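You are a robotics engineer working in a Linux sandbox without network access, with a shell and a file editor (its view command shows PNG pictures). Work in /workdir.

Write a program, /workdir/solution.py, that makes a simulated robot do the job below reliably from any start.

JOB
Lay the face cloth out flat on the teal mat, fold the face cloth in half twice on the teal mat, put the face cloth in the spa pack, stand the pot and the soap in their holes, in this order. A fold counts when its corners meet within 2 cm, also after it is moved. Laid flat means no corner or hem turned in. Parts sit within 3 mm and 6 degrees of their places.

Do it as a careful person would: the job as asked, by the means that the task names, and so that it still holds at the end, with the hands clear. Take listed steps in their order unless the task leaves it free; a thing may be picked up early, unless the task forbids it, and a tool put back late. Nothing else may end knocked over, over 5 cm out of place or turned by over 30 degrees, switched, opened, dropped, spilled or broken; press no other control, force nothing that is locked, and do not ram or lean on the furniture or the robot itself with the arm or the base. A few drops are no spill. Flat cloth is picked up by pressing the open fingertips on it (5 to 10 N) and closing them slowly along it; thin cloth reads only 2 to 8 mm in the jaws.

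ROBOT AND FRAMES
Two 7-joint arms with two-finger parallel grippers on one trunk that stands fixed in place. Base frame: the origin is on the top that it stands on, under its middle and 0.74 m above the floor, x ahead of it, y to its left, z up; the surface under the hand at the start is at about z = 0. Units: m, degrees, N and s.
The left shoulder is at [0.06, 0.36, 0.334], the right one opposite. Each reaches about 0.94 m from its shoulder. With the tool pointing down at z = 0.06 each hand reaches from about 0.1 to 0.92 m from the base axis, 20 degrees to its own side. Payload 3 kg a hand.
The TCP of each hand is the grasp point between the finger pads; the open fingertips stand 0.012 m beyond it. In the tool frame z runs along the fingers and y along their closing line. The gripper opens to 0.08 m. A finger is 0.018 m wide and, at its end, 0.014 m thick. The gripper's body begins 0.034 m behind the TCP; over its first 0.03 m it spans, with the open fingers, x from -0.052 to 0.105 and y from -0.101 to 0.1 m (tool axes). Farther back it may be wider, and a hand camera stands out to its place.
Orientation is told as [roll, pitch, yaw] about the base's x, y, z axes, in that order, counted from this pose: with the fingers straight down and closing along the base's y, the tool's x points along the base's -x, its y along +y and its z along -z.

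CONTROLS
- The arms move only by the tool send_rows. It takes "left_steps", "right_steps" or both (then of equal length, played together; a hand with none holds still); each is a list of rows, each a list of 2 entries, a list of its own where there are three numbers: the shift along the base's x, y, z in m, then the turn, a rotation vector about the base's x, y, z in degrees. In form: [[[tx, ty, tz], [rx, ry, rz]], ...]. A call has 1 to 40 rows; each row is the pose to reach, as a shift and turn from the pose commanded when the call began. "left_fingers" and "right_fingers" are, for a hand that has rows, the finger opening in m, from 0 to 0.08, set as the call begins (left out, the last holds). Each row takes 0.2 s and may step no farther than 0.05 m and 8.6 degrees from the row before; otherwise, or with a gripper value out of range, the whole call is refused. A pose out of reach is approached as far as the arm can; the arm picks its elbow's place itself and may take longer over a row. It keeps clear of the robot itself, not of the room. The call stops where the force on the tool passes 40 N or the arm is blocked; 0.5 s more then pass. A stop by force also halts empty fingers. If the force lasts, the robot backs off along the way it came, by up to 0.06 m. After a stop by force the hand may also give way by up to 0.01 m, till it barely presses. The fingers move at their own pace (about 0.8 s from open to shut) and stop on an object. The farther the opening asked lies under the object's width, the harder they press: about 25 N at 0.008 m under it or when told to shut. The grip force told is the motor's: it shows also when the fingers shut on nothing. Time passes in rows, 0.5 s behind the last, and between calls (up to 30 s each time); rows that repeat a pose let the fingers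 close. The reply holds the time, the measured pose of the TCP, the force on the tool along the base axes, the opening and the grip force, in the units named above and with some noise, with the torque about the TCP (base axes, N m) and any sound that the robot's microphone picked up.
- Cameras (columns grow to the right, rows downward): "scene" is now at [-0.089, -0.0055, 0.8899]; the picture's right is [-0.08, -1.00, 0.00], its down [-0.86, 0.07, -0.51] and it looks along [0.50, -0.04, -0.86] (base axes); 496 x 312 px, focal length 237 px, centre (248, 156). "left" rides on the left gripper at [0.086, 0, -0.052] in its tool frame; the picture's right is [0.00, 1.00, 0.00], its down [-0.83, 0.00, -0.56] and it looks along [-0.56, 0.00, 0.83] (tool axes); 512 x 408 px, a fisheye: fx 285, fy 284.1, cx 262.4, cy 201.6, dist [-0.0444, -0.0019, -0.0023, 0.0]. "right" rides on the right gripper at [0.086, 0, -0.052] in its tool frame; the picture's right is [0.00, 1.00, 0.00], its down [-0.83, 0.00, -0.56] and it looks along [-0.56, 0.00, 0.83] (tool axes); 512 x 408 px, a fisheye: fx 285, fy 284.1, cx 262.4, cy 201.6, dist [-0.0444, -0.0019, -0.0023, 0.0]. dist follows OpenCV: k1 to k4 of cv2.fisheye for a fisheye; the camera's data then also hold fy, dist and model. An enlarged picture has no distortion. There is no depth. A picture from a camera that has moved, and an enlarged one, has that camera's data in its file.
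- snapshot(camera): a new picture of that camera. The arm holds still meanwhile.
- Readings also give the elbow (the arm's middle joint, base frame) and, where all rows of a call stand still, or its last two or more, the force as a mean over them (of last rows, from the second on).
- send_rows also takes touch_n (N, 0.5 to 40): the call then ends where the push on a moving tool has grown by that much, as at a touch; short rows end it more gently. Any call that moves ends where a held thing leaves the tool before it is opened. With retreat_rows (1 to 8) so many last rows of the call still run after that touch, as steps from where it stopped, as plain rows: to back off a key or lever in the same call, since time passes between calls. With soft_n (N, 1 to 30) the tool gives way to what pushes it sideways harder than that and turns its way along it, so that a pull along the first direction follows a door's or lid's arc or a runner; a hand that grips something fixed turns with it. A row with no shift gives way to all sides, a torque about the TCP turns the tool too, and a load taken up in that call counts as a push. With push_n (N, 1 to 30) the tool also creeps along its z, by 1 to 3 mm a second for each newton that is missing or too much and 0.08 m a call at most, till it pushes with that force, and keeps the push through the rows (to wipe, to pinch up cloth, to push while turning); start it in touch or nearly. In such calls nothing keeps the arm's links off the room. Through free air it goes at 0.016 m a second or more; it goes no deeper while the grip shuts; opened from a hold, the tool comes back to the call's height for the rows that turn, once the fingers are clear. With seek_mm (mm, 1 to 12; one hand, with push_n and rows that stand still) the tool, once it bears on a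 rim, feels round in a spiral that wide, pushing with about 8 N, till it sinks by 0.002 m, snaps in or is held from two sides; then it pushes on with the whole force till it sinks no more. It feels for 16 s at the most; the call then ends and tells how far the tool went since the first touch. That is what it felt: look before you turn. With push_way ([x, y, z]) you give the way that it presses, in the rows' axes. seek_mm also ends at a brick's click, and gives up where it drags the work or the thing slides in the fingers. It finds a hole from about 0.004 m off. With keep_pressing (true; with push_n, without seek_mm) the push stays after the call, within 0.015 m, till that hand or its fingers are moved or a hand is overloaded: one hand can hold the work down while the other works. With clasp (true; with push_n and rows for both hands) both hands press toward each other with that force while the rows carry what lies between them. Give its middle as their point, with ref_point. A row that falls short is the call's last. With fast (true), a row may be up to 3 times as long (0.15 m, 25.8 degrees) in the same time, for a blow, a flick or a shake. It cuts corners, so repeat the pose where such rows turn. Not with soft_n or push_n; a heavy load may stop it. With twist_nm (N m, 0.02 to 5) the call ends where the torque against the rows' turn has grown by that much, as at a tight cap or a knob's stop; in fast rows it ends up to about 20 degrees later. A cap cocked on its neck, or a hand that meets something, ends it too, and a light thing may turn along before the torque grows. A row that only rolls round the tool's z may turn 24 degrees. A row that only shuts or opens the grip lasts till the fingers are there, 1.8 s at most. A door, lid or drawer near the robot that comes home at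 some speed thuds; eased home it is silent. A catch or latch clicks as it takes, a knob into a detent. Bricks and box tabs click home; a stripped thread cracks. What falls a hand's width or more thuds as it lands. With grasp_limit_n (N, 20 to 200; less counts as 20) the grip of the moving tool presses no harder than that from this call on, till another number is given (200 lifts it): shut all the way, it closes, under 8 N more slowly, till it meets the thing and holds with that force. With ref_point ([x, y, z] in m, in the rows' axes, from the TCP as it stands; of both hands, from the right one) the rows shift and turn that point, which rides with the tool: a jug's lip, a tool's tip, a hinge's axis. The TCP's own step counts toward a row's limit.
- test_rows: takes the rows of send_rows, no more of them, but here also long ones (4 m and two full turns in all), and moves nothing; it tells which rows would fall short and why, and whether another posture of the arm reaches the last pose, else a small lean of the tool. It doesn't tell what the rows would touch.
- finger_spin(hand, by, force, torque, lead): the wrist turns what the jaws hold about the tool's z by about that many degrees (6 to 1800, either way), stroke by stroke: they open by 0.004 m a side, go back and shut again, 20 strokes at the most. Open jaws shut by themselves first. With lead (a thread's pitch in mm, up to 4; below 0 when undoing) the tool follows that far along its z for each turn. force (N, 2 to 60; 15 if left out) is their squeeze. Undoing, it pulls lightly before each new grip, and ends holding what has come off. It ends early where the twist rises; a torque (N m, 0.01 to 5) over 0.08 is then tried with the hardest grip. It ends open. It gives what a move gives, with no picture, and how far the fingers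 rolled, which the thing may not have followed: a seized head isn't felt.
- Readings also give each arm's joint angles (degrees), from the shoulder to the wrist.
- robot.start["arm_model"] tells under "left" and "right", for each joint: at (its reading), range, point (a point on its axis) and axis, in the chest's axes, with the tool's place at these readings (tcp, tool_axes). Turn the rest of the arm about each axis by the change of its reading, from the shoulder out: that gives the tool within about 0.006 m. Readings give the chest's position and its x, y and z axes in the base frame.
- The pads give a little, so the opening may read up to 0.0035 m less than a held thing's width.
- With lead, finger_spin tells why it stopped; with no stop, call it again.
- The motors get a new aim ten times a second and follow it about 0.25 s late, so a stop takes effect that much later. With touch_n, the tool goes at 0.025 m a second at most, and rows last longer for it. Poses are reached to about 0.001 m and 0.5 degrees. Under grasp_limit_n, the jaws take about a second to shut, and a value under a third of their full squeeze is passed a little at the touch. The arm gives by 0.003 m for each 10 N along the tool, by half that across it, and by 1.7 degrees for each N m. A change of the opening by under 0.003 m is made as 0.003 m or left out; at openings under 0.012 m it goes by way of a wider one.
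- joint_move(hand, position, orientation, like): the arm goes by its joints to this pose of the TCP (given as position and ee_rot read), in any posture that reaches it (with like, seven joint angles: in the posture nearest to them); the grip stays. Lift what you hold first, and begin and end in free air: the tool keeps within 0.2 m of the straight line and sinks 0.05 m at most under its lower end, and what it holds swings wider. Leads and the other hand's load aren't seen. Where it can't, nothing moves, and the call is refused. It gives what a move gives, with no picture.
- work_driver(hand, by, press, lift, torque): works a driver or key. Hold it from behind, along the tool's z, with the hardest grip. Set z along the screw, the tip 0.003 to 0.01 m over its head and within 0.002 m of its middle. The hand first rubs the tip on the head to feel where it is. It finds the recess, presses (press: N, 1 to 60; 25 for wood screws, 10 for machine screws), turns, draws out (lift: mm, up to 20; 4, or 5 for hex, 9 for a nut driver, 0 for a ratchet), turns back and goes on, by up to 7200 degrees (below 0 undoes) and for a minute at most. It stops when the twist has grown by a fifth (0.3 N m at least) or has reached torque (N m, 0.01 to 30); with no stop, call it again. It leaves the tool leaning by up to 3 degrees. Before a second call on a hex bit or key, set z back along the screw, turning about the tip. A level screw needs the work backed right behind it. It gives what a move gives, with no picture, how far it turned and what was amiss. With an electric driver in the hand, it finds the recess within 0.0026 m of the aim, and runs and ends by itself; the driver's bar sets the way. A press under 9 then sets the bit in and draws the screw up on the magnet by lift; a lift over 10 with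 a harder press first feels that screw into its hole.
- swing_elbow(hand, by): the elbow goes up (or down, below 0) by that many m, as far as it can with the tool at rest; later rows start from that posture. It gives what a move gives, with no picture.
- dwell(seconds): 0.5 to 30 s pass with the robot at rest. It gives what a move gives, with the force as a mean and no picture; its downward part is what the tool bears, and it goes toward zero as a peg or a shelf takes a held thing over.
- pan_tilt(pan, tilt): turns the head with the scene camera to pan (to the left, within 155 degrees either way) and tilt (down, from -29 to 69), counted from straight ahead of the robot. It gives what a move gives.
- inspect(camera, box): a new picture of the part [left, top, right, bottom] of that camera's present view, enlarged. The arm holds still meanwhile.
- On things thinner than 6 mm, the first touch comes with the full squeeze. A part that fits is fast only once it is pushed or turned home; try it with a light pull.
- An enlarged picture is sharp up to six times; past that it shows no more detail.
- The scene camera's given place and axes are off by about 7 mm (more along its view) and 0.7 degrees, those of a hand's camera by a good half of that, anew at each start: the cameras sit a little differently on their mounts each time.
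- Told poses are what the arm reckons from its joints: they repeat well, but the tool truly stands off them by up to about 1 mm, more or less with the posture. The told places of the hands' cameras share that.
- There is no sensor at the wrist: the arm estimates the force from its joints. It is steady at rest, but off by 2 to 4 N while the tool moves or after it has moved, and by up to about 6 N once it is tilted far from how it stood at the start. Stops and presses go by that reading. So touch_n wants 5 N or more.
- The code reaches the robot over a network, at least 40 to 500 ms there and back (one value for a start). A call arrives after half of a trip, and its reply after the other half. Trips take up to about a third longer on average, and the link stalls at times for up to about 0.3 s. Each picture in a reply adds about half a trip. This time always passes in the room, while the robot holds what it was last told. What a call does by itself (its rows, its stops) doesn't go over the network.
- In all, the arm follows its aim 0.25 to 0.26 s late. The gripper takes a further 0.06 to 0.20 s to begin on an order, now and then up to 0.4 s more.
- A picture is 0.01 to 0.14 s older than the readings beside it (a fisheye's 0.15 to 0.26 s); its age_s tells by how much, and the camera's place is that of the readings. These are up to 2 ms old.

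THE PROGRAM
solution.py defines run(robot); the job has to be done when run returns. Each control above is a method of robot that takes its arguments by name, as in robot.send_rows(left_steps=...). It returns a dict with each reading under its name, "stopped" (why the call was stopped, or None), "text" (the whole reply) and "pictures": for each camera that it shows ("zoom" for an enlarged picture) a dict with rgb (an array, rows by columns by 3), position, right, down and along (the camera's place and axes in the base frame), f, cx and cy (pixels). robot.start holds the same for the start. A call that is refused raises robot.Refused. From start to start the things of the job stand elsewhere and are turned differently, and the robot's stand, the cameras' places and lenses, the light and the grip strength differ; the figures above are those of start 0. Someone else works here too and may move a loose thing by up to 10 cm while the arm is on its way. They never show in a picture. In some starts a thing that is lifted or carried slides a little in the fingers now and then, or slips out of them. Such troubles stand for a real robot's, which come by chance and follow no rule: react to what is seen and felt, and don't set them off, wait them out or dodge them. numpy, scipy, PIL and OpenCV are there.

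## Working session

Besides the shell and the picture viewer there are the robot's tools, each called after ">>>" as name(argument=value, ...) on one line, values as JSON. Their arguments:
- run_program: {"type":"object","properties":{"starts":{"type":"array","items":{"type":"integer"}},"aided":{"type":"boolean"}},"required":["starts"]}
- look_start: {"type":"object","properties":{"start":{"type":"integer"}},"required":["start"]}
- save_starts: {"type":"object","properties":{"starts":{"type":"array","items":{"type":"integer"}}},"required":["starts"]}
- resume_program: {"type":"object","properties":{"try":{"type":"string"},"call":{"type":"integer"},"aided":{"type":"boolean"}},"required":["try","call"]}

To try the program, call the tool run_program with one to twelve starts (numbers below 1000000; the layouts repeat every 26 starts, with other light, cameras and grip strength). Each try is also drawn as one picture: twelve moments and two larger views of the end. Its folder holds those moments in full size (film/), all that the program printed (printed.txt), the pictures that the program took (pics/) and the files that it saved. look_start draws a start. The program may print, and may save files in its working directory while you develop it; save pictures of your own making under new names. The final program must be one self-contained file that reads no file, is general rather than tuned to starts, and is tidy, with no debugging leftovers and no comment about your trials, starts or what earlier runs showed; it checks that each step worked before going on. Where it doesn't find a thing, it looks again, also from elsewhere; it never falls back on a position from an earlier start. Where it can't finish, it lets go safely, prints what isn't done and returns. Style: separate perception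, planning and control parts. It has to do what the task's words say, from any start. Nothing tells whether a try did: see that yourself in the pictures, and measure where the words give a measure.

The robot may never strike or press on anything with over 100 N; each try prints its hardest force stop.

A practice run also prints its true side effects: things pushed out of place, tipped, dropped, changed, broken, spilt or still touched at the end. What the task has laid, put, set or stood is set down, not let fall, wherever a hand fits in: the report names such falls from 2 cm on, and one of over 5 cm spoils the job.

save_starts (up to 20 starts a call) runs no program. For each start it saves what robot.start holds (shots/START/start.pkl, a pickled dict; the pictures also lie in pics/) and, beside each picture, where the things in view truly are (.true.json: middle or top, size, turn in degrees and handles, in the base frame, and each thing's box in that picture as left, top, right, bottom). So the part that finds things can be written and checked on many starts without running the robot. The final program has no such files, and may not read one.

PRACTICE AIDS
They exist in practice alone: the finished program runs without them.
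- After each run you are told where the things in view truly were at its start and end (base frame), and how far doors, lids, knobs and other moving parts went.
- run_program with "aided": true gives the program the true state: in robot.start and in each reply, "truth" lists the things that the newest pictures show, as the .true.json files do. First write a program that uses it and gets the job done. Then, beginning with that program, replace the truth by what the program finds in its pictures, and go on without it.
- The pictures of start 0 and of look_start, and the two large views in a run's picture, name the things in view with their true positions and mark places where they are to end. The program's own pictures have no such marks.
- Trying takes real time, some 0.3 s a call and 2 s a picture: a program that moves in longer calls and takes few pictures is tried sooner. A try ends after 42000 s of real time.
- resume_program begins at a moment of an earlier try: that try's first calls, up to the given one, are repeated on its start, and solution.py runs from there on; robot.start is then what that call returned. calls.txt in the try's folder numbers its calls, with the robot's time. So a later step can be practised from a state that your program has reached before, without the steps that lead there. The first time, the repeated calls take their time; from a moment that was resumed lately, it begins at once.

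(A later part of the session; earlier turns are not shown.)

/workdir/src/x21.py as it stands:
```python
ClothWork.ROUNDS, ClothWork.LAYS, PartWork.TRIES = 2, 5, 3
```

View /workdir/view/m.png

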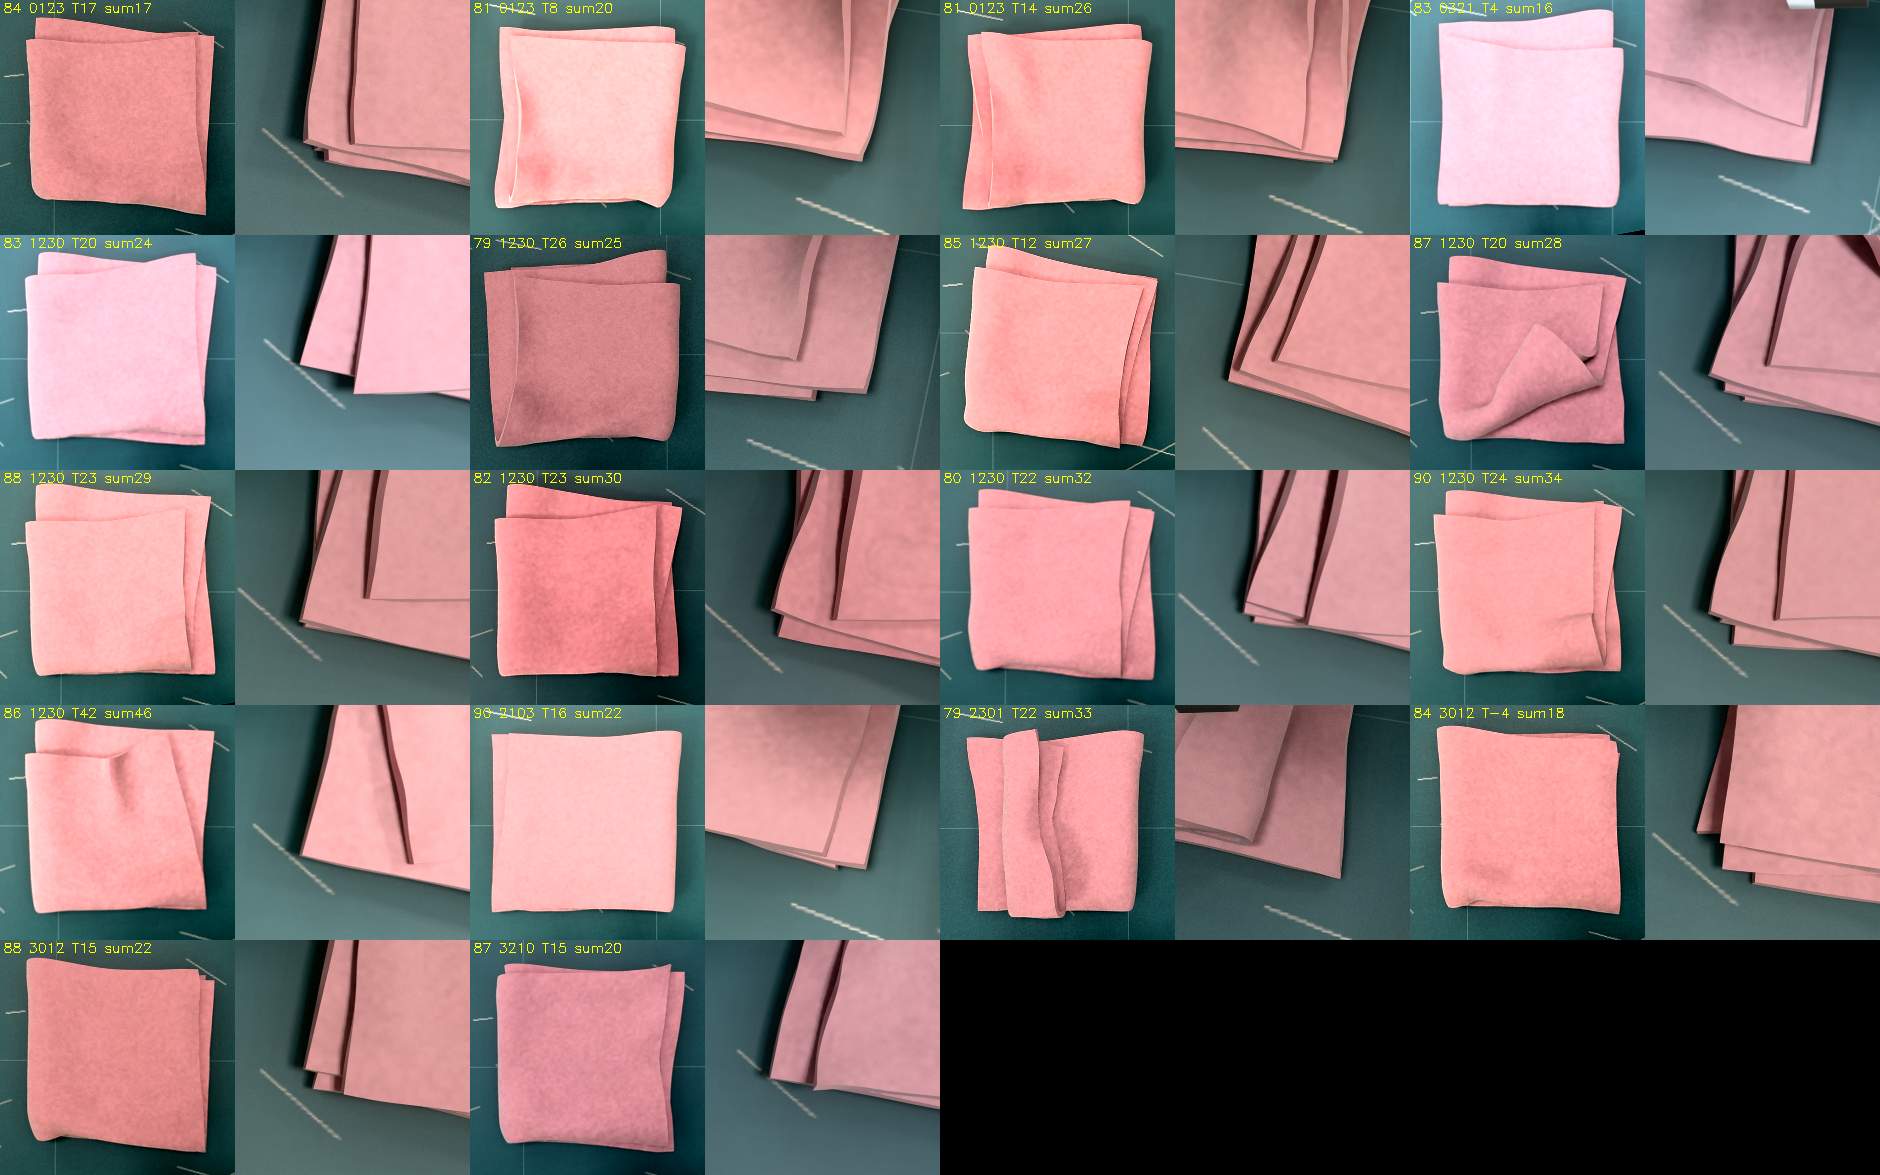

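```bash
cd /workdir; ls src/*.py; grep -l -i "hang" src/x*.py; for r in 022 023 024 025; do echo "#### $r"; grep -h -E "VAR|LAY|STR" runs/${r}_start*/log.txt | cut -c12-150 | sed -E 's/ +/ /g' | grep -i -A1 -B1 "hang" | head -70; done
```

```text
src/common.py
src/first.py
src/lab.py
src/p1.py
src/p10.py
src/p11.py
src/p2.py
src/p3.py
src/p4.py
src/p5.py
src/p6.py
src/p7.py
src/p8.py
src/p9.py
src/probe_base.py
src/t.py
src/x21.py
src/x22.py
src/x26.py
src/x27.py
src/x31.py
src/xr.py
src/x26.py
#### 022
#### 023
#### 024
#### 025
```

```bash
cd /workdir; sed -n 1,122p src/x26.py | grep -n -i -A16 "def hang" | cut -c1-220 | head -60; grep -H -E "VAR|LAY|STR" runs/026_start*/log.txt | cut -c15-170 | sed -E 's/\/log.txt: +[0-9]+ +[0-9.]+//; s/ +/ /g' | grep -i -A1 -B1 "hang" | head -60; grep -n "def " src/x21.py src/x22.py src/xr.py | cut -c1-150; for r in 021 022; do grep -h -E "RES fold2|VAR" runs/${r}_start*/log.txt | sed -E 's/size.*TRUE//' | cut -c12-150 | head -50; done
```

```text
95:    def hang_fold(s, lane, bias):
96-        A = s.A; br, tr, tl, bl = s.order
97-        s.stack, s.side = [bl, tl, tr, br][::1], 1
98-        s.stack = [tl, bl, br, tr]; s.side = -1
99-        mid = s.c[:, :2].mean(0) - s.ax * lane + s.ay * bias; yaw = heading(s.ax)
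100-        say('VAR hang_fold lane', mm(lane), 'bias', mm(bias))
101-        s.post(); at = s.grab({'left': pose(mid, 0, yaw)}, 0.07, 11)['left']; s.watch('shut')
102-        if A.width('left') < 0.0075: s.release(['left'], 0.07); raise Setback('one layer')
103-        crease = s.cw.site + (0.015, 0.07); P = lambda a, z: pose(crease - Y * a, z, 0)
104-        A.carry(solo('left', pose(mid, 0.10, yaw), pose(mid, 0.165, yaw), P(0.18, 0.17)), 0.03); s.watch('hung')
105-        A.move(solo('left', P(0.15, 0.135), P(0.03, 0.048), P(0, 0.034)), 0.025); s.watch('laid')
106-        A.stay(['left'], 1, 0.07); s.watch('open'); s.M = np.eye(2); s.ax, s.ay = X, Y
107-        s.see_square('hung', crease - Y * 0.075)
108-    def top_pair(s, openings, push, lane=0.05, tail=0.016):
109-        A = s.A; out = s.ay * s.side
110-        for opening in openings:
111-            tip = s.q[3, :2]; inset = opening / 2 + tail
26 STR hang order 1230 top 18 left [-8, 7] right [-13, 4] yaw 0 len [303, 300]
26 VAR trim L 10 open 26 push 6 lift 30 gain 1.0 w [0.3 1. ] shift [[-8, -4], [-13, -5]]
--
26 LAY under top 44 at [548, -13] x [46, 0, 23, 21] u [-36, 0, -71, -33] z [6, 3, 9, 8] S 75
26 STR hang order 1032 top 23 left [-12, 6] right [-17, 8] yaw -0 len [299, 301]
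26 VAR trim L 10 open 38 push 8 lift 30 gain 1.0 w [4.1 8.2] shift [[-12, -3], [-17, -3]]
--
26 LAY turned top 53 at [583, -241] x [-14, 0, -5, -19] u [-8, 0, -44, -82] z [3, 10, 43, 29] S 84
26 STR hang order 3210 top 33 left [-9, 6] right [-9, 9] yaw -0 len [300, 303]
26 VAR trim L 10 open 32 push 8 lift 50 gain 1.0 w [5.4 8.8] shift [[-9, -2], [-9, -2]]
26 STR trim order 3210 top 24 left [-9, 7] right [-5, 7] yaw -0 len [298, 298]
26 VAR hang_fold lane 40 bias -8
26 LAY hung top 38 at [559, -177] x [10, 0, -18, 4] u [-34, 0, -24, -22] z [3, 6, 13, 13] S 35
--
26 LAY tent top 36 at [585, -195] x [11, 0, -17, 4] u [-34, 0, -30, -27] z [3, 5, 14, 12] S 36
27 STR hang order 3012 top 18 left [-8, 0] right [-12, 2] yaw -1 len [300, 302]
27 VAR trim L 10 open 32 push 6 lift 30 gain 1.0 w [2.9 0. ] shift [[-8, -9], [-12, -9]]
--
27 LAY under top 57 at [570, 50] x [-48, 0, -14, -16] u [-70, 0, -115, -62] z [3, 4, 11, 26] S 116
28 STR hang order 1230 top 19 left [-9, 4] right [-17, 4] yaw 1 len [301, 301]
28 VAR trim L 10 open 38 push 6 lift 50 gain 1.0 w [6.8 8.6] shift [[-9, -6], [-17, -6]]
--
28 STR unfolded order 3012 top 50 left [27, -95] right [-13, -15] yaw 19 len [34, 110]
28 STR hang order 0123 top 30 left [-9, -6] right [-18, -8] yaw -1 len [301, 299]
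28 VAR hang_fold lane 70 bias -8
28 LAY hung top 38 at [568, -105] x [17, 0, 5, 25] u [-17, 0, 10, -8] z [7, 5, 12, 4] S 30
--
28 LAY tent top 55 at [559, -59] x [20, 0, 12, 26] u [-12, 0, 30, 36] z [3, 2, 12, 12] S 48
29 STR hang order 3210 top 29 left [-14, 6] right [-12, 5] yaw 1 len [301, 300]
29 VAR trim L 10 open 38 push 6 lift 30 gain 1.0 w [8.9 8.4] shift [[-14, -5], [-12, -4]]
--
29 LAY tent top 41 at [587, -47] x [-15, 0, -8, -15] u [-3, 0, 20, 22] z [3, 4, 3, 12] S 26
30 STR hang order 1230 top 19 left [-12, 6] right [-12, 3] yaw 1 len [303, 300]
30 VAR trim L 10 open 32 push 8 lift 30 gain 1.0 w [6.4 8. ] shift [[-12, -5], [-12, -5]]
30 STR trim order 1230 top 18 left [-13, 6] right [-13, 3] yaw 1 len [302, 299]
30 VAR hang_fold lane 40 bias -8
30 LAY hung top 36 at [575, -54] x [0, 0, -30, -10] u [-25, 0, -8, -4] z [3, 3, 10, 11] S 34
--
30 LAY put back top 35 at [584, -81] x [-1, 0, -27, -7] u [-30, 0, -8, -3] z [3, 3, 10, 10] S 34
30 STR hang order 1230 top 18 left [-6, 4] right [-14, 5] yaw 1 len [300, 301]
30 VAR trim L 10 open 26 push 8 lift 30 gain 1.0 w [0. 0.] shift [[-6, -5], [-14, -6]]
--
30 LAY tent top 53 at [558, 42] x [28, 0, 18, 26] u [-21, 0, -27, 7] z [5, 3, 30, 3] S 35
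31 STR hang order 1230 top 28 left [-11, 4] right [-12, 1] yaw 0 len [302, 299]
31 VAR trim L 10 open 38 push 8 lift 30 gain 1.0 w [8.1 9.4] shift [[-11, -7], [-12, -8]]
--
31 LAY put back top 38 at [584, -89] x [-13, 0, -4, 4] u [-4, 0, -7, -27] z [3, 3, 14, 16] S 29
31 STR hang order 0321 top 19 left [-18, -6] right [-8, -9] yaw 1 len [302, 299]
31 VAR trim L -10 open 32 push 8 lift 50 gain 1.0 w [8.1 0.8] shift [[-18, 2], [-8, 3]]
--
31 LAY under top 50 at [546, -78] x [42, 0, 22, 18] u [-25, 0, -100, -56] z [4, 6, 10, 8] S 102
32 STR hang order 1230 top 21 left [-20, 4] right [-13, 4] yaw 1 len [300, 300]
32 VAR trim L 10 open 26 push 6 lift 50 gain 1.0 w [0. 0.3] shift [[-20, -6], [-13, -6]]
--
32 LAY under top 54 at [565, 70] x [25, 0, 15, 11] u [-17, 0, -108, -58] z [6, 7, 11, 9] S 109
32 STR hang order 1230 top 18 left [-7, 1] right [-14, -1] yaw -0 len [302, 300]
32 VAR turn_over sign -1 open 52 over 4 short 26
--
32 STR unfolded order 3012 top 35 left [8, 15] right [-46, 121] yaw 2 len [30, 122]
33 STR hang order 0123 top 39 left [-13, -4] right [-14, -8] yaw -0 len [303, 299]
src/x22.py:5:def tilted(way, angle):
src/x22.py:7:def x_fold_once(self, outline, corners, tilt):
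src/x22.py:20:def x_jog(self, sq, kind, size=0.143):
src/x22.py:39:def x_carry_out(self):
src/xr.py:5:def pop():
src/xr.py:11:def _run(robot):
src/xr.py:17:    def parse(name):
 RES fold2  open 0.28 top 43 x [-5, -1, 8, 0] y [2, 9, 5, -16] z [22, 3, 6, 13] SPREAD 25
 RES fold2  open 0.28 top 45 x [-5, 0, 12, -8] y [1, 12, 8, -20] z [19, 3, 6, 5] SPREAD 35
 RES fold2  open 0.28 top 39 x [-6, 4, 6, -5] y [2, 14, 5, -19] z [19, 3, 7, 12] SPREAD 34
 RES fold2  open 0.38 top 41 c0-c3 [58, 177, -18] c1-c2 [16, 16, -4]
 RES fold2  open 0.28 top 42 x [-5, 9, -2, -3] y [-2, 15, 1, -15] z [17, 3, 6, 8] SPREAD 32
 RES fold2  open 0.27 top 42 x [-3, 14, -10, -2] y [-4, 13, -5, -5] z [19, 3, 3, 13] SPREAD 30
 RES fold2  open 0.28 top 36 x [-7, 7, 3, -4] y [-2, 16, 2, -15] z [19, 4, 5, 11] SPREAD 33
 RES fold2  open 0.28 top 39 x [-4, 7, -1, -2] y [0, 15, 0, -14] z [20, 5, 4, 12] SPREAD 30
 RES fold2  open 0.26 top 53 x [5, 9, -15, 2] y [2, 12, -1, -11] z [14, 3, 4, 9] SPREAD 27
 VAR tilt 0
 VAR tilt 35
 RES fold2  open 0.27 top 63 x [-3, -9, 4, 6] y [40, -34, -39, 34] z [29, 3, 3, 34] SPREAD 78
 VAR tilt 35
 RES fold2  open 0.28 top 38 x [4, -2, 5, -6] y [8, 8, 8, -22] z [23, 3, 8, 7] SPREAD 32
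 VAR tilt 55
 RES fold2  open 0.27 top 55 x [4, -1, -4, 2] y [-15, 15, -5, 4] z [22, 23, 3, 10] SPREAD 30
 VAR tilt 0
 RES fold2  open 0.28 top 36 x [5, 4, -4, -5] y [-14, 3, -3, 14] z [10, 8, 3, 22] SPREAD 30
 VAR tilt 0
 RES fold2  open 0.28 top 40 x [-3, -6, 9, 2] y [4, 7, 4, -15] z [21, 3, 3, 17] SPREAD 23
 VAR tilt 35
 VAR tilt 55
 VAR tilt 55
 RES fold2  open 0.29 top 41 x [-2, -6, 5, 3] y [5, 5, 5, -16] z [21, 3, 6, 16] SPREAD 23
 VAR tilt 0
 RES fold2  open 0.27 top 35 x [4, 3, -1, -8] y [-5, -5, 9, 2] z [7, 16, 21, 3] SPREAD 15
 VAR tilt 0
 RES fold2  open 0.29 top 41 x [-2, -8, 5, 4] y [4, 5, 7, -16] z [20, 3, 4, 10] SPREAD 24
 VAR tilt 35
 RES fold2  open 0.25 top 53 x [5, -12, -1, 9] y [-30, -22, 33, 19] z [4, 3, 34, 41] SPREAD 63
 VAR tilt 35
 RES fold2  open 0.29 top 40 x [0, -6, 5, 3] y [6, 6, 6, -16] z [21, 3, 3, 7] SPREAD 24
 VAR tilt 55
 RES fold2  open 0.27 top 31 x [2, 0, -2, -2] y [-6, -5, 12, -1] z [7, 18, 22, 3] SPREAD 18
 VAR tilt 55
 RES fold2  open 0.26 top 67 x [0, -6, 4, 1] y [37, -40, -38, 40] z [32, 3, 4, 38] SPREAD 80
 VAR tilt 0
 RES fold2  open 0.28 top 35 x [3, 4, -5, -4] y [-13, 2, -3, 13] z [16, 7, 3, 24] SPREAD 27
 VAR tilt 35
 RES fold2  open 0.27 top 57 x [5, -3, -6, 4] y [-16, 16, -4, 4] z [18, 24, 3, 11] SPREAD 33
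 VAR tilt 0
 RES fold2  open 0.26 top 64 x [1, 8, 1, -9] y [-23, -16, 6, 34] z [6, 13, 40, 46] SPREAD 59
 VAR tilt 35
 RES fold2  open 0.27 top 40 x [4, -7, -5, 6] y [-12, 7, 2, 3] z [20, 21, 3, 7] SPREAD 22
 VAR tilt 55
 RES fold2  open 0.28 top 56 x [-3, -7, 1, 8] y [45, -35, -33, 23] z [42, 3, 10, 52] SPREAD 80
 VAR tilt 55
 RES fold2  open 0.29 top 42 x [-5, -2, 10, -4] y [2, 7, 9, -19] z [21, 3, 5, 12] SPREAD 31
 VAR tilt 0
 RES fold2  open 0.28 top 50 x [-3, 4, 6, -7] y [4, -13, 4, 6] z [24, 12, 4, 3] SPREAD 22
 VAR tilt 35
 RES fold2  open 0.28 top 50 x [-3, -2, 3, 2] y [-13, -5, -4, 22] z [3, 9, 35, 29] SPREAD 35
 VAR tilt 0
 RES fold2  open 0.26 top 51 x [8, 8, -6, -8] y [-41, 34, 48, -40] z [3, 32, 31, 3] SPREAD 90
 VAR tilt 35
 RES fold2  open 0.28 top 38 x [11, 1, -10, -2] y [4, 15, -3, -15] z [7, 3, 19, 6] SPREAD 30
```

```bash
cd /workdir; ls src src/parts tools; wc -l src/parts/*; cat src/parts/a_head.py src/parts/b_see.py
```

```text
src:
common.py
first.py
lab.py
p1.py
p10.py
p11.py
p2.py
p3.py
p4.py
p5.py
p6.py
p7.py
p8.py
p9.py
parts
parts21
parts26
parts27
probe_base.py
t.py
x21.py
x22.py
x26.py
x27.py
x31.py
xr.py

src/parts:
a_head.py
b_see.py
c_cloth.py
d_plan.py
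e_arms.py
f_job.py
z_dev.py

tools:
build.sh
dry.py
film.py
folds.py
geo.py
lab.sh
last.sh
lay.sh
looks.py
mont.py
off.py
oldset.py
plans.py
res.sh
stacks.py
strips.py
zooms.py
  145 src/parts/a_head.py
  316 src/parts/b_see.py
  150 src/parts/c_cloth.py
  291 src/parts/d_plan.py
  332 src/parts/e_arms.py
  417 src/parts/f_job.py
  100 src/parts/z_dev.py
 1751 total
"""Lay the face cloth flat, fold it twice, put it in the spa pack, then stand the pot and the soap in it."""
import itertools
from contextlib import suppress
from dataclasses import dataclass, field, replace
from functools import cached_property

import cv2
import numpy as np
from scipy.ndimage import gaussian_filter1d, map_coordinates, maximum_filter1d
from scipy.optimize import least_squares
from scipy.spatial.transform import Rotation

# Sizes of the things, in metres. The first of two lengths runs along the thing's heading.
MAT = 0.39
CLOTH = 0.30
LAYER = 0.006
TRAY, TRAY_RIM = (0.19, 0.21), 0.04
PACK, PACK_RIM = (0.286, 0.212), 0.035
BAY = (-0.038, 0.0)
INSERT_TOP, HOLE_FLOOR = 0.022, 0.008
LID = 0.009

HANDS = ('left', 'right')
SHOULDER = {'left': np.array([0.06, 0.36]), 'right': np.array([0.06, -0.36])}
WORKSPACE = ((0.12, 0.74), (-0.62, 0.72))


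class Setback(Exception):
    """A step did not come off."""


# ======================================================================================
# Plane geometry
# ======================================================================================

def unit(degrees):
    return np.array([np.cos(np.radians(degrees)), np.sin(np.radians(degrees))])


def heading(vector):
    return float(np.degrees(np.arctan2(vector[1], vector[0])))


def length(vector):
    return float(np.linalg.norm(vector))


def direction(vector):
    return np.asarray(vector, float) / max(length(vector), 1e-9)


def left_of(vector):
    return np.array([-vector[1], vector[0]])


def nearest_turn(angle, target, period=360):
    """The angle, changed by whole periods to lie nearest to the target."""
    return target + (angle - target + period / 2) % period - period / 2


def raised(points, z):
    points = np.asarray(points, float)
    return np.concatenate([points, np.broadcast_to(z, points.shape[:-1])[..., None]], -1)


@dataclass(frozen=True)
class Frame:
    """Where a thing stands, how it is turned, and the height of its foot."""
    centre: np.ndarray
    yaw: float = 0.0
    z: float = 0.0

    @property
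    def axes(self):
        return np.array([unit(self.yaw), unit(self.yaw + 90)])

    def world(self, local):
        return self.centre + np.asarray(local, float) @ self.axes

    def local(self, world):
        return (np.asarray(world, float) - self.centre) @ self.axes.T

    def covers(self, point, size):
        return bool((np.abs(self.local(point)) < np.asarray(size) / 2).all())


def clearance(point, obstacles):
    return float(np.linalg.norm(obstacles - point, axis=1).min())


def box_corners(size):
    return np.array([(1, 1), (-1, 1), (-1, -1), (1, -1)]) * np.asarray(size) / 2


def box_outline(size, at=(0, 0), margin=0.003, step=0.003):
    """Points along the sides of a rectangle, and their outward normals."""
    points, normals = [], []
    corners = box_corners(size) + at
    for a, b in zip(corners, np.roll(corners, -1, 0)):
        along = np.arange(margin, length(b - a) - margin + 1e-9, step)
        points += [a + direction(b - a) * s for s in along]
        normals += [-left_of(direction(b - a))] * len(along)
    return np.array(points), np.array(normals)


def round_outline(diameter, at=(0, 0)):
    normals = np.array([unit(angle) for angle in range(0, 360, 6)])
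    return normals * diameter / 2 + at, normals


def enclosing_box(points):
    """The smallest rectangle round the points, as a frame along its longer side, and its size."""
    centre, size, angle = cv2.minAreaRect(np.asarray(points, np.float32) * 1000)
    if size[0] < size[1]:
        size, angle = size[::-1], angle + 90
    return Frame(np.array(centre) / 1000, angle), np.array(size) / 1000


@dataclass(frozen=True)
class Part:
    """A thing that is to stand in a hole of the pack. The jaw line, from the pack's heading, has room there."""
    name: str
    colour: str
    size: tuple
    height: float
    hole: tuple
    hole_size: tuple
    jaw_line: float

    @property
    def is_round(self):
        return self.size[0] == self.size[1]

    def outline(self):
        return round_outline(self.size[0]) if self.is_round else box_outline(self.size, step=0.002)

    def hole_outline(self):
        if self.is_round:
            return round_outline(self.hole_size[0], self.hole)
        return box_outline(self.hole_size, self.hole, step=0.002)


POT = Part('pot', 'blue', (0.035, 0.035), 0.032, (0.1033, -0.0516), (0.039, 0.039), 90)
SOAP = Part('soap', 'yellow', (0.033, 0.085), 0.027, (0.1033, 0.036), (0.037, 0.089), 0)


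# ======================================================================================
# Perception
# ======================================================================================

@dataclass
class Camera:
    """What has been learnt about a camera: its colour cast and its shift and turn on its mount."""
    cast: np.ndarray = None
    mount: np.ndarray = field(default_factory=lambda: np.zeros(6))


class Grid:
    """A level raster over the table; columns run along x and rows along y."""

    def __init__(self, xs, ys, cell):
        self.cell = cell
        self.xy = np.stack(np.meshgrid(np.arange(*xs, cell), np.arange(*ys, cell)), -1)

    @classmethod
    def around(cls, centre, half, cell):
        return cls(centre[0] + np.array([-half, half]), centre[1] + np.array([-half, half]), cell)

    def world(self, pixels):
        return self.xy[0, 0] + np.asarray(pixels, float) * self.cell

    def blobs(self, mask, least_area):
        """The outlines (counter-clockwise) and areas of the mask's patches, the largest first."""
        contours = cv2.findContours(mask.astype(np.uint8), cv2.RETR_EXTERNAL, cv2.CHAIN_APPROX_NONE)[0]
        found = [(self.world(c[::-1, 0]), cv2.contourArea(c) * self.cell ** 2) for c in contours]
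        return sorted((blob for blob in found if blob[1] >= least_area), key=lambda blob: -blob[1])


TABLE = Grid(*WORKSPACE, 0.002)


class View:
    """One picture, with the means to look up what it shows at points of the base frame."""

    def __init__(self, picture, camera, wrist=None):
        self.picture, self.camera, self.wrist = picture, camera, wrist
        self.rgb = np.asarray(picture['rgb'], np.float32)
        if camera.cast is None:
            camera.cast = self.colour_cast()

    def pose(self, mount=None):
        """The camera's place and its axes (as rows), put right for how it sits on its mount."""
        mount = self.camera.mount if mount is None else mount
        place = np.array(self.picture['position'], float)
        axes = np.array([self.picture[name] for name in ('right', 'down', 'along')], float)
        if self.wrist is None:
            return place, axes
        return place + self.wrist.apply(mount[:3]), Rotation.from_rotvec(self.wrist.apply(mount[3:])).apply(axes)

    @property
    def place(self):
        return self.pose()[0]

    def project(self, points):
        place, axes = self.pose()
        x, y, z = np.moveaxis((points - place) @ axes.T, -1, 0)
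        lens = self.picture
        if lens.get('model') == 'fisheye':
            radius = np.hypot(x, y) + 1e-12
            angle = np.arctan2(radius, z)
            scale = angle * (1 + sum(k * angle ** (2 * i + 2) for i, k in enumerate(lens['dist']))) / radius
        else:
            scale = 1 / np.maximum(z, 1e-6)
        return np.stack([lens['cx'] + lens['f'] * x * scale, lens['cy'] + lens.get('fy', lens['f']) * y * scale], -1)

    def sees(self, points):
        """Which points lie in the picture and clear of the hand's own fingers."""
        pixels = self.project(points)
        seen = ((pixels > 2) & (pixels < np.array(self.rgb.shape[1::-1]) - 2)).all(-1)
        if self.wrist is not None:
            rays = (points - self.place) @ self.wrist.as_matrix()
            seen &= rays[..., 0] < -1.15 * rays[..., 2]
            if self.picture.get('model') == 'fisheye':
                seen &= np.linalg.norm(pixels - (self.picture['cx'], self.picture['cy']), axis=-1) < 270
        return seen

    def sample(self, image, points):
        pixels = self.project(points) - 0.5
        return map_coordinates(image, [pixels[..., 1], pixels[..., 0]], order=1, mode='nearest')

    @cached_property
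    def logs(self):
        return np.log(cv2.GaussianBlur(self.rgb, (0, 0), 0.7) + 8)

    def colour_cast(self):
        """The tint of the grey table top."""
        points = raised(TABLE.xy[::4, ::4].reshape(-1, 2), 0)
        points = points[self.sees(points)]
        logs = np.stack([self.sample(self.logs[..., i], points) for i in range(3)], -1)
        tints = (logs[:, [0, 2]] - logs[:, [1]])[(logs[:, 1] > np.log(70)) & (logs.max(1) < np.log(255))]
        cast = np.zeros(2)
        for radius in (0.2, 0.12, 0.06):
            near = tints[np.linalg.norm(tints - cast, axis=1) < radius]
            cast = np.median(near, 0) if len(near) else cast
        return cast

    @cached_property
    def light(self):
        return self.logs.mean(-1)

    @cached_property
    def red(self):
        return self.logs[..., 0] - self.logs[..., 1] - self.camera.cast[0]

    @cached_property
    def blue(self):
        return self.logs[..., 2] - self.logs[..., 1] - self.camera.cast[1]

    def shows(self, colour, points):
        """Which points show the given colour."""
        red, blue = self.sample(self.red, points), self.sample(self.blue, points)
        tests = {
            'pink': lambda: (red > 0.14) & (blue > -0.12),
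            'teal': lambda: (red < -0.16) & (blue > -0.08),
            'green': lambda: (red < -0.04) & (blue < -0.13),
            'yellow': lambda: (red > 0.05) & (blue < -0.4),
            'blue': lambda: (blue > 0.15) & (blue + red > 0.05),
            'grey': lambda: np.hypot(red, blue) < 0.1,
        }
        return tests[colour]()

    def mask(self, colour, grid, z):
        points = raised(grid.xy, z)
        return self.shows(colour, points) & self.sees(points)

    def steps(self, image, points, normals, reach):
        """How far along each level normal the image falls off most steeply, and by how much."""
        offsets = np.linspace(-reach, reach, 41)
        profiles = self.sample(image, points[:, None] + offsets[None, :, None] * raised(normals, 0)[:, None])
        pixel = np.median(np.linalg.norm(points - self.place, axis=1)) / self.picture['f']
        spread = max(0.8 * pixel / (offsets[1] - offsets[0]), 1.0)
        fall = -gaussian_filter1d(profiles, spread, axis=1, order=1, mode='nearest')
        rows, best = np.arange(len(points)), fall[:, 1:-1].argmax(1) + 1
        before, peak, after = fall[rows, best - 1], fall[rows, best], fall[rows, best + 1]
        fraction = np.clip(0.5 * (before - after) / np.minimum(before - 2 * peak + after, -1e-9), -1, 1)
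        strength = np.where((peak >= before) & (peak >= after), peak * spread * 2.5, 0)
        return offsets[best] + fraction * (offsets[1] - offsets[0]), strength


def tidy(mask, opening=3, closing=3):
    mask = cv2.morphologyEx(mask.astype(np.uint8), cv2.MORPH_OPEN, np.ones((opening, opening), np.uint8))
    return cv2.morphologyEx(mask, cv2.MORPH_CLOSE, np.ones((closing, closing), np.uint8))


# ---- the mat, and the hand cameras by it ----

def find_mat(view):
    for outline, area in TABLE.blobs(tidy(view.mask('teal', TABLE, 0), 5), 0.5 * MAT ** 2):
        frame, size = enclosing_box(outline)
        if np.abs(size - MAT).max() < 0.04:
            return Frame(frame.centre, nearest_turn(frame.yaw, 0, 90))
    return None


def mat_edge_rays(view, mat, reach):
    """Rays to the mat's edge in the camera's axes, and the edge's normals in the mat's axes."""
    local, normals = box_outline((MAT, MAT), margin=0.012, step=0.006)
    points, outward = raised(mat.world(local), 0), normals @ mat.axes
    offsets, strength = view.steps(-view.logs[..., 0], points, outward, reach)
    points = points + raised(outward * offsets[:, None], 0)
    aside = raised(outward * 0.005, 0)
    good = (strength > 0.15) & view.sees(points + aside) & view.shows('teal', points - aside)
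    good &= view.shows('grey', points + aside)
    place, axes = view.pose()
    return (points[good] - place) @ axes.T, normals[good]


def calibrate(views, mat):
    """Fit the mat's place and the cameras' seats to the mat's edges; the cameras are updated."""
    cameras = list({id(view.camera): view.camera for view in views}.values())
    slots = [3 + 6 * [id(camera) for camera in cameras].index(id(view.camera)) for view in views]
    doubt = np.tile([0.004] * 3 + [0.007] * 3, len(cameras))
    state = np.concatenate([mat.centre, [np.radians(mat.yaw)], *[camera.mount for camera in cameras]])
    for reach in (0.02, 0.006, 0.003):
        edges = [mat_edge_rays(view, mat, reach) for view in views]

        def misfit(state):
            frame, misses = Frame(state[:2], np.degrees(state[2])), []
            for view, slot, (rays, normals) in zip(views, slots, edges):
                place, axes = view.pose(state[slot:slot + 6])
                rays = rays @ axes
                hits = place[:2] - rays[:, :2] * place[2] / rays[:, 2:]
                misses.append(((frame.local(hits) * normals).sum(1) - MAT / 2) / 0.0006)
            return np.concatenate(misses + [state[3:] / doubt])

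        state = least_squares(misfit, state, loss='soft_l1' if reach > 0.01 else 'cauchy', x_scale=0.005).x
        mat = Frame(state[:2], np.degrees(state[2]))
        for view, slot in zip(views, slots):
            view.camera.mount = state[slot:slot + 6]
    misses = misfit(state)[:-len(doubt)]
    return mat if np.sum(np.abs(misses) < 2) > 40 * len(views) else None


# ---- rigid things ----

@dataclass
class Edge:
    """The outline of a block or a hole between two heights; its image is high inside and low outside."""
    outline: tuple
    low: float
    high: float
    image: callable
    hollow: bool = False

    def trace(self, view, frame, reach):
        """The outline's points that the view shows: where they belong, their normals, and the rays' ends."""
        local, normals = self.outline
        points, outward = frame.world(local), normals @ frame.axes
        wall_shows = (((view.place[:2] - points) * outward).sum(1) > 0) != self.hollow
        points = raised(points, frame.z + np.where(wall_shows, self.low, self.high))
        offsets, strength = view.steps(self.image(view), points, outward, reach)
        found = strength > max(0.08, 0.3 * np.percentile(strength, 75))
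        ends = points[found] + raised(outward * offsets[:, None], 0)[found]
        towards = view.place - ends
        return local[found], normals[found], ends[:, :2], towards[:, :2] / towards[:, 2:]


def fit_frame(views, frame, edge, reaches, turn=True, lift=False):
    """Move the frame till the edge matches the pictures; gives it and the share of the edge that fits."""
    for reach in reaches:
        local, normals, ends, slopes = map(np.concatenate, zip(*[edge.trace(view, frame, reach) for view in views]))
        if len(local) < 12:
            return frame, 0.0

        def moved(change):
            return Frame(frame.centre + change[:2], frame.yaw + turn * change[2] * 1000, frame.z + lift * change[3])

        def misfit(change):
            seen = moved(change).local(ends + slopes * lift * change[3])
            return np.append(((seen - local) * normals).sum(1) - change[4], change[2:] * (0.01, 0.05, 1 + 3 * lift))

        fit = least_squares(misfit, np.zeros(5), loss='cauchy', f_scale=reach / 5, x_scale=0.001)
        frame = moved(fit.x)
    return frame, float(np.sum(np.abs(fit.fun[:-3]) < 0.0012) / (len(views) * len(edge.outline[0])))


def match_rim(grid, image, size, yaws):
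    """The frame in which a rectangle's outline covers the highest mean of the image, and that mean."""
    half = int(length(size) / 2 / grid.cell) + 2
    image = np.pad(image.astype(np.float32), half)
    outline = box_outline(size, margin=0.012, step=grid.cell)[0]
    best = (None, -np.inf)
    for yaw in yaws:
        stencil = np.zeros((2 * half + 1,) * 2, np.float32)
        columns, rows = np.rint(Frame(np.zeros(2), yaw).world(outline) / grid.cell + half).astype(int).T
        stencil[rows, columns] = 1
        _, score, _, spot = cv2.minMaxLoc(cv2.matchTemplate(image, stencil / stencil.sum(), cv2.TM_CCORR))
        if score > best[1]:
            best = (Frame(grid.world(spot), float(yaw)), score)
    return best


def find_tray(view, near):
    """The tray by its bright rim, headed to the left."""
    grid = Grid.around(near, 0.24, 0.002)
    points = raised(grid.xy, TRAY_RIM - 0.001)
    light = cv2.GaussianBlur(view.sample(view.light, points), (0, 0), 0.8)
    ridge = np.minimum(cv2.morphologyEx(light, cv2.MORPH_TOPHAT, np.ones((7, 7), np.uint8)), 0.2) * view.sees(points)
    frame, score = match_rim(grid, ridge, np.array(TRAY) - 0.004, np.arange(0, 180, 1.5))
    return frame if score > 0.07 else None


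def find_pack(view):
    """The pack by its green walls, headed towards its end with the holes."""
    green = view.mask('green', TABLE, PACK_RIM - 0.004).astype(np.float32)
    frame, score = match_rim(TABLE, cv2.GaussianBlur(green, (0, 0), 1.5), np.array(PACK) - 0.005, range(0, 180, 3))
    if score < 0.3:
        return None
    end = np.array([(x, y) for x in (0.075, 0.128) for y in np.linspace(-0.08, 0.08, 17)])
    teal = [view.shows('teal', raised(frame.world(end * sign), INSERT_TOP)).mean() for sign in (1, -1)]
    return Frame(frame.centre, frame.yaw + 180 * (teal[1] > teal[0])) if max(teal) > 0.25 else None


def hole_edge(part):
    return Edge(part.hole_outline(), HOLE_FLOOR, INSERT_TOP, lambda view: view.light, hollow=True)


def fit_pack(view, pack):
    """The pack's frame from a picture taken above it."""
    rim = Edge(box_outline(PACK, margin=0.01), 0, PACK_RIM, lambda view: -view.blue)
    pack, share = fit_frame([view], pack, rim, (0.012, 0.005, 0.003))
    return pack if share > 0.4 else None


def fit_hole(view, pack, part):
    """The pack's frame, put right so that the part's hole lies where a close picture shows it."""
    pack, share = fit_frame([view], pack, hole_edge(part), (0.007, 0.003, 0.002), turn=not part.is_round)
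    return pack if share > 0.6 else None


def spot_part(view, part, z):
    """The part's rough frame, from the patches of its colour taken to lie at that height."""
    mask = view.mask(part.colour, TABLE, z)
    spread = cv2.dilate(mask.astype(np.uint8), np.ones((int(0.7 * max(part.size) / TABLE.cell),) * 2, np.uint8))
    count, labels = cv2.connectedComponents(spread)
    patches = sorted((TABLE.xy[mask & (labels == label)] for label in range(1, count)), key=len, reverse=True)
    for patch in patches:
        frame, size = enclosing_box(patch)
        if len(patch) * TABLE.cell ** 2 > 0.15 * np.prod(part.size) and size[0] < max(part.size) + 0.05:
            return Frame(frame.centre, frame.yaw - 90, z - part.height)
    return None


def fit_part(views, part, frame, lift=False):
    """The frame of the upright part, and the share of its outline that fits."""
    if part.is_round:
        edge = Edge(part.outline(), part.height - LID, part.height, lambda view: view.blue - 0.5 * view.light)
    else:
        edge = Edge(part.outline(), 0, part.height, lambda view: -view.blue)
    return fit_frame(views, frame, edge, (0.009, 0.005, 0.003, 0.002), not part.is_round, lift)
```

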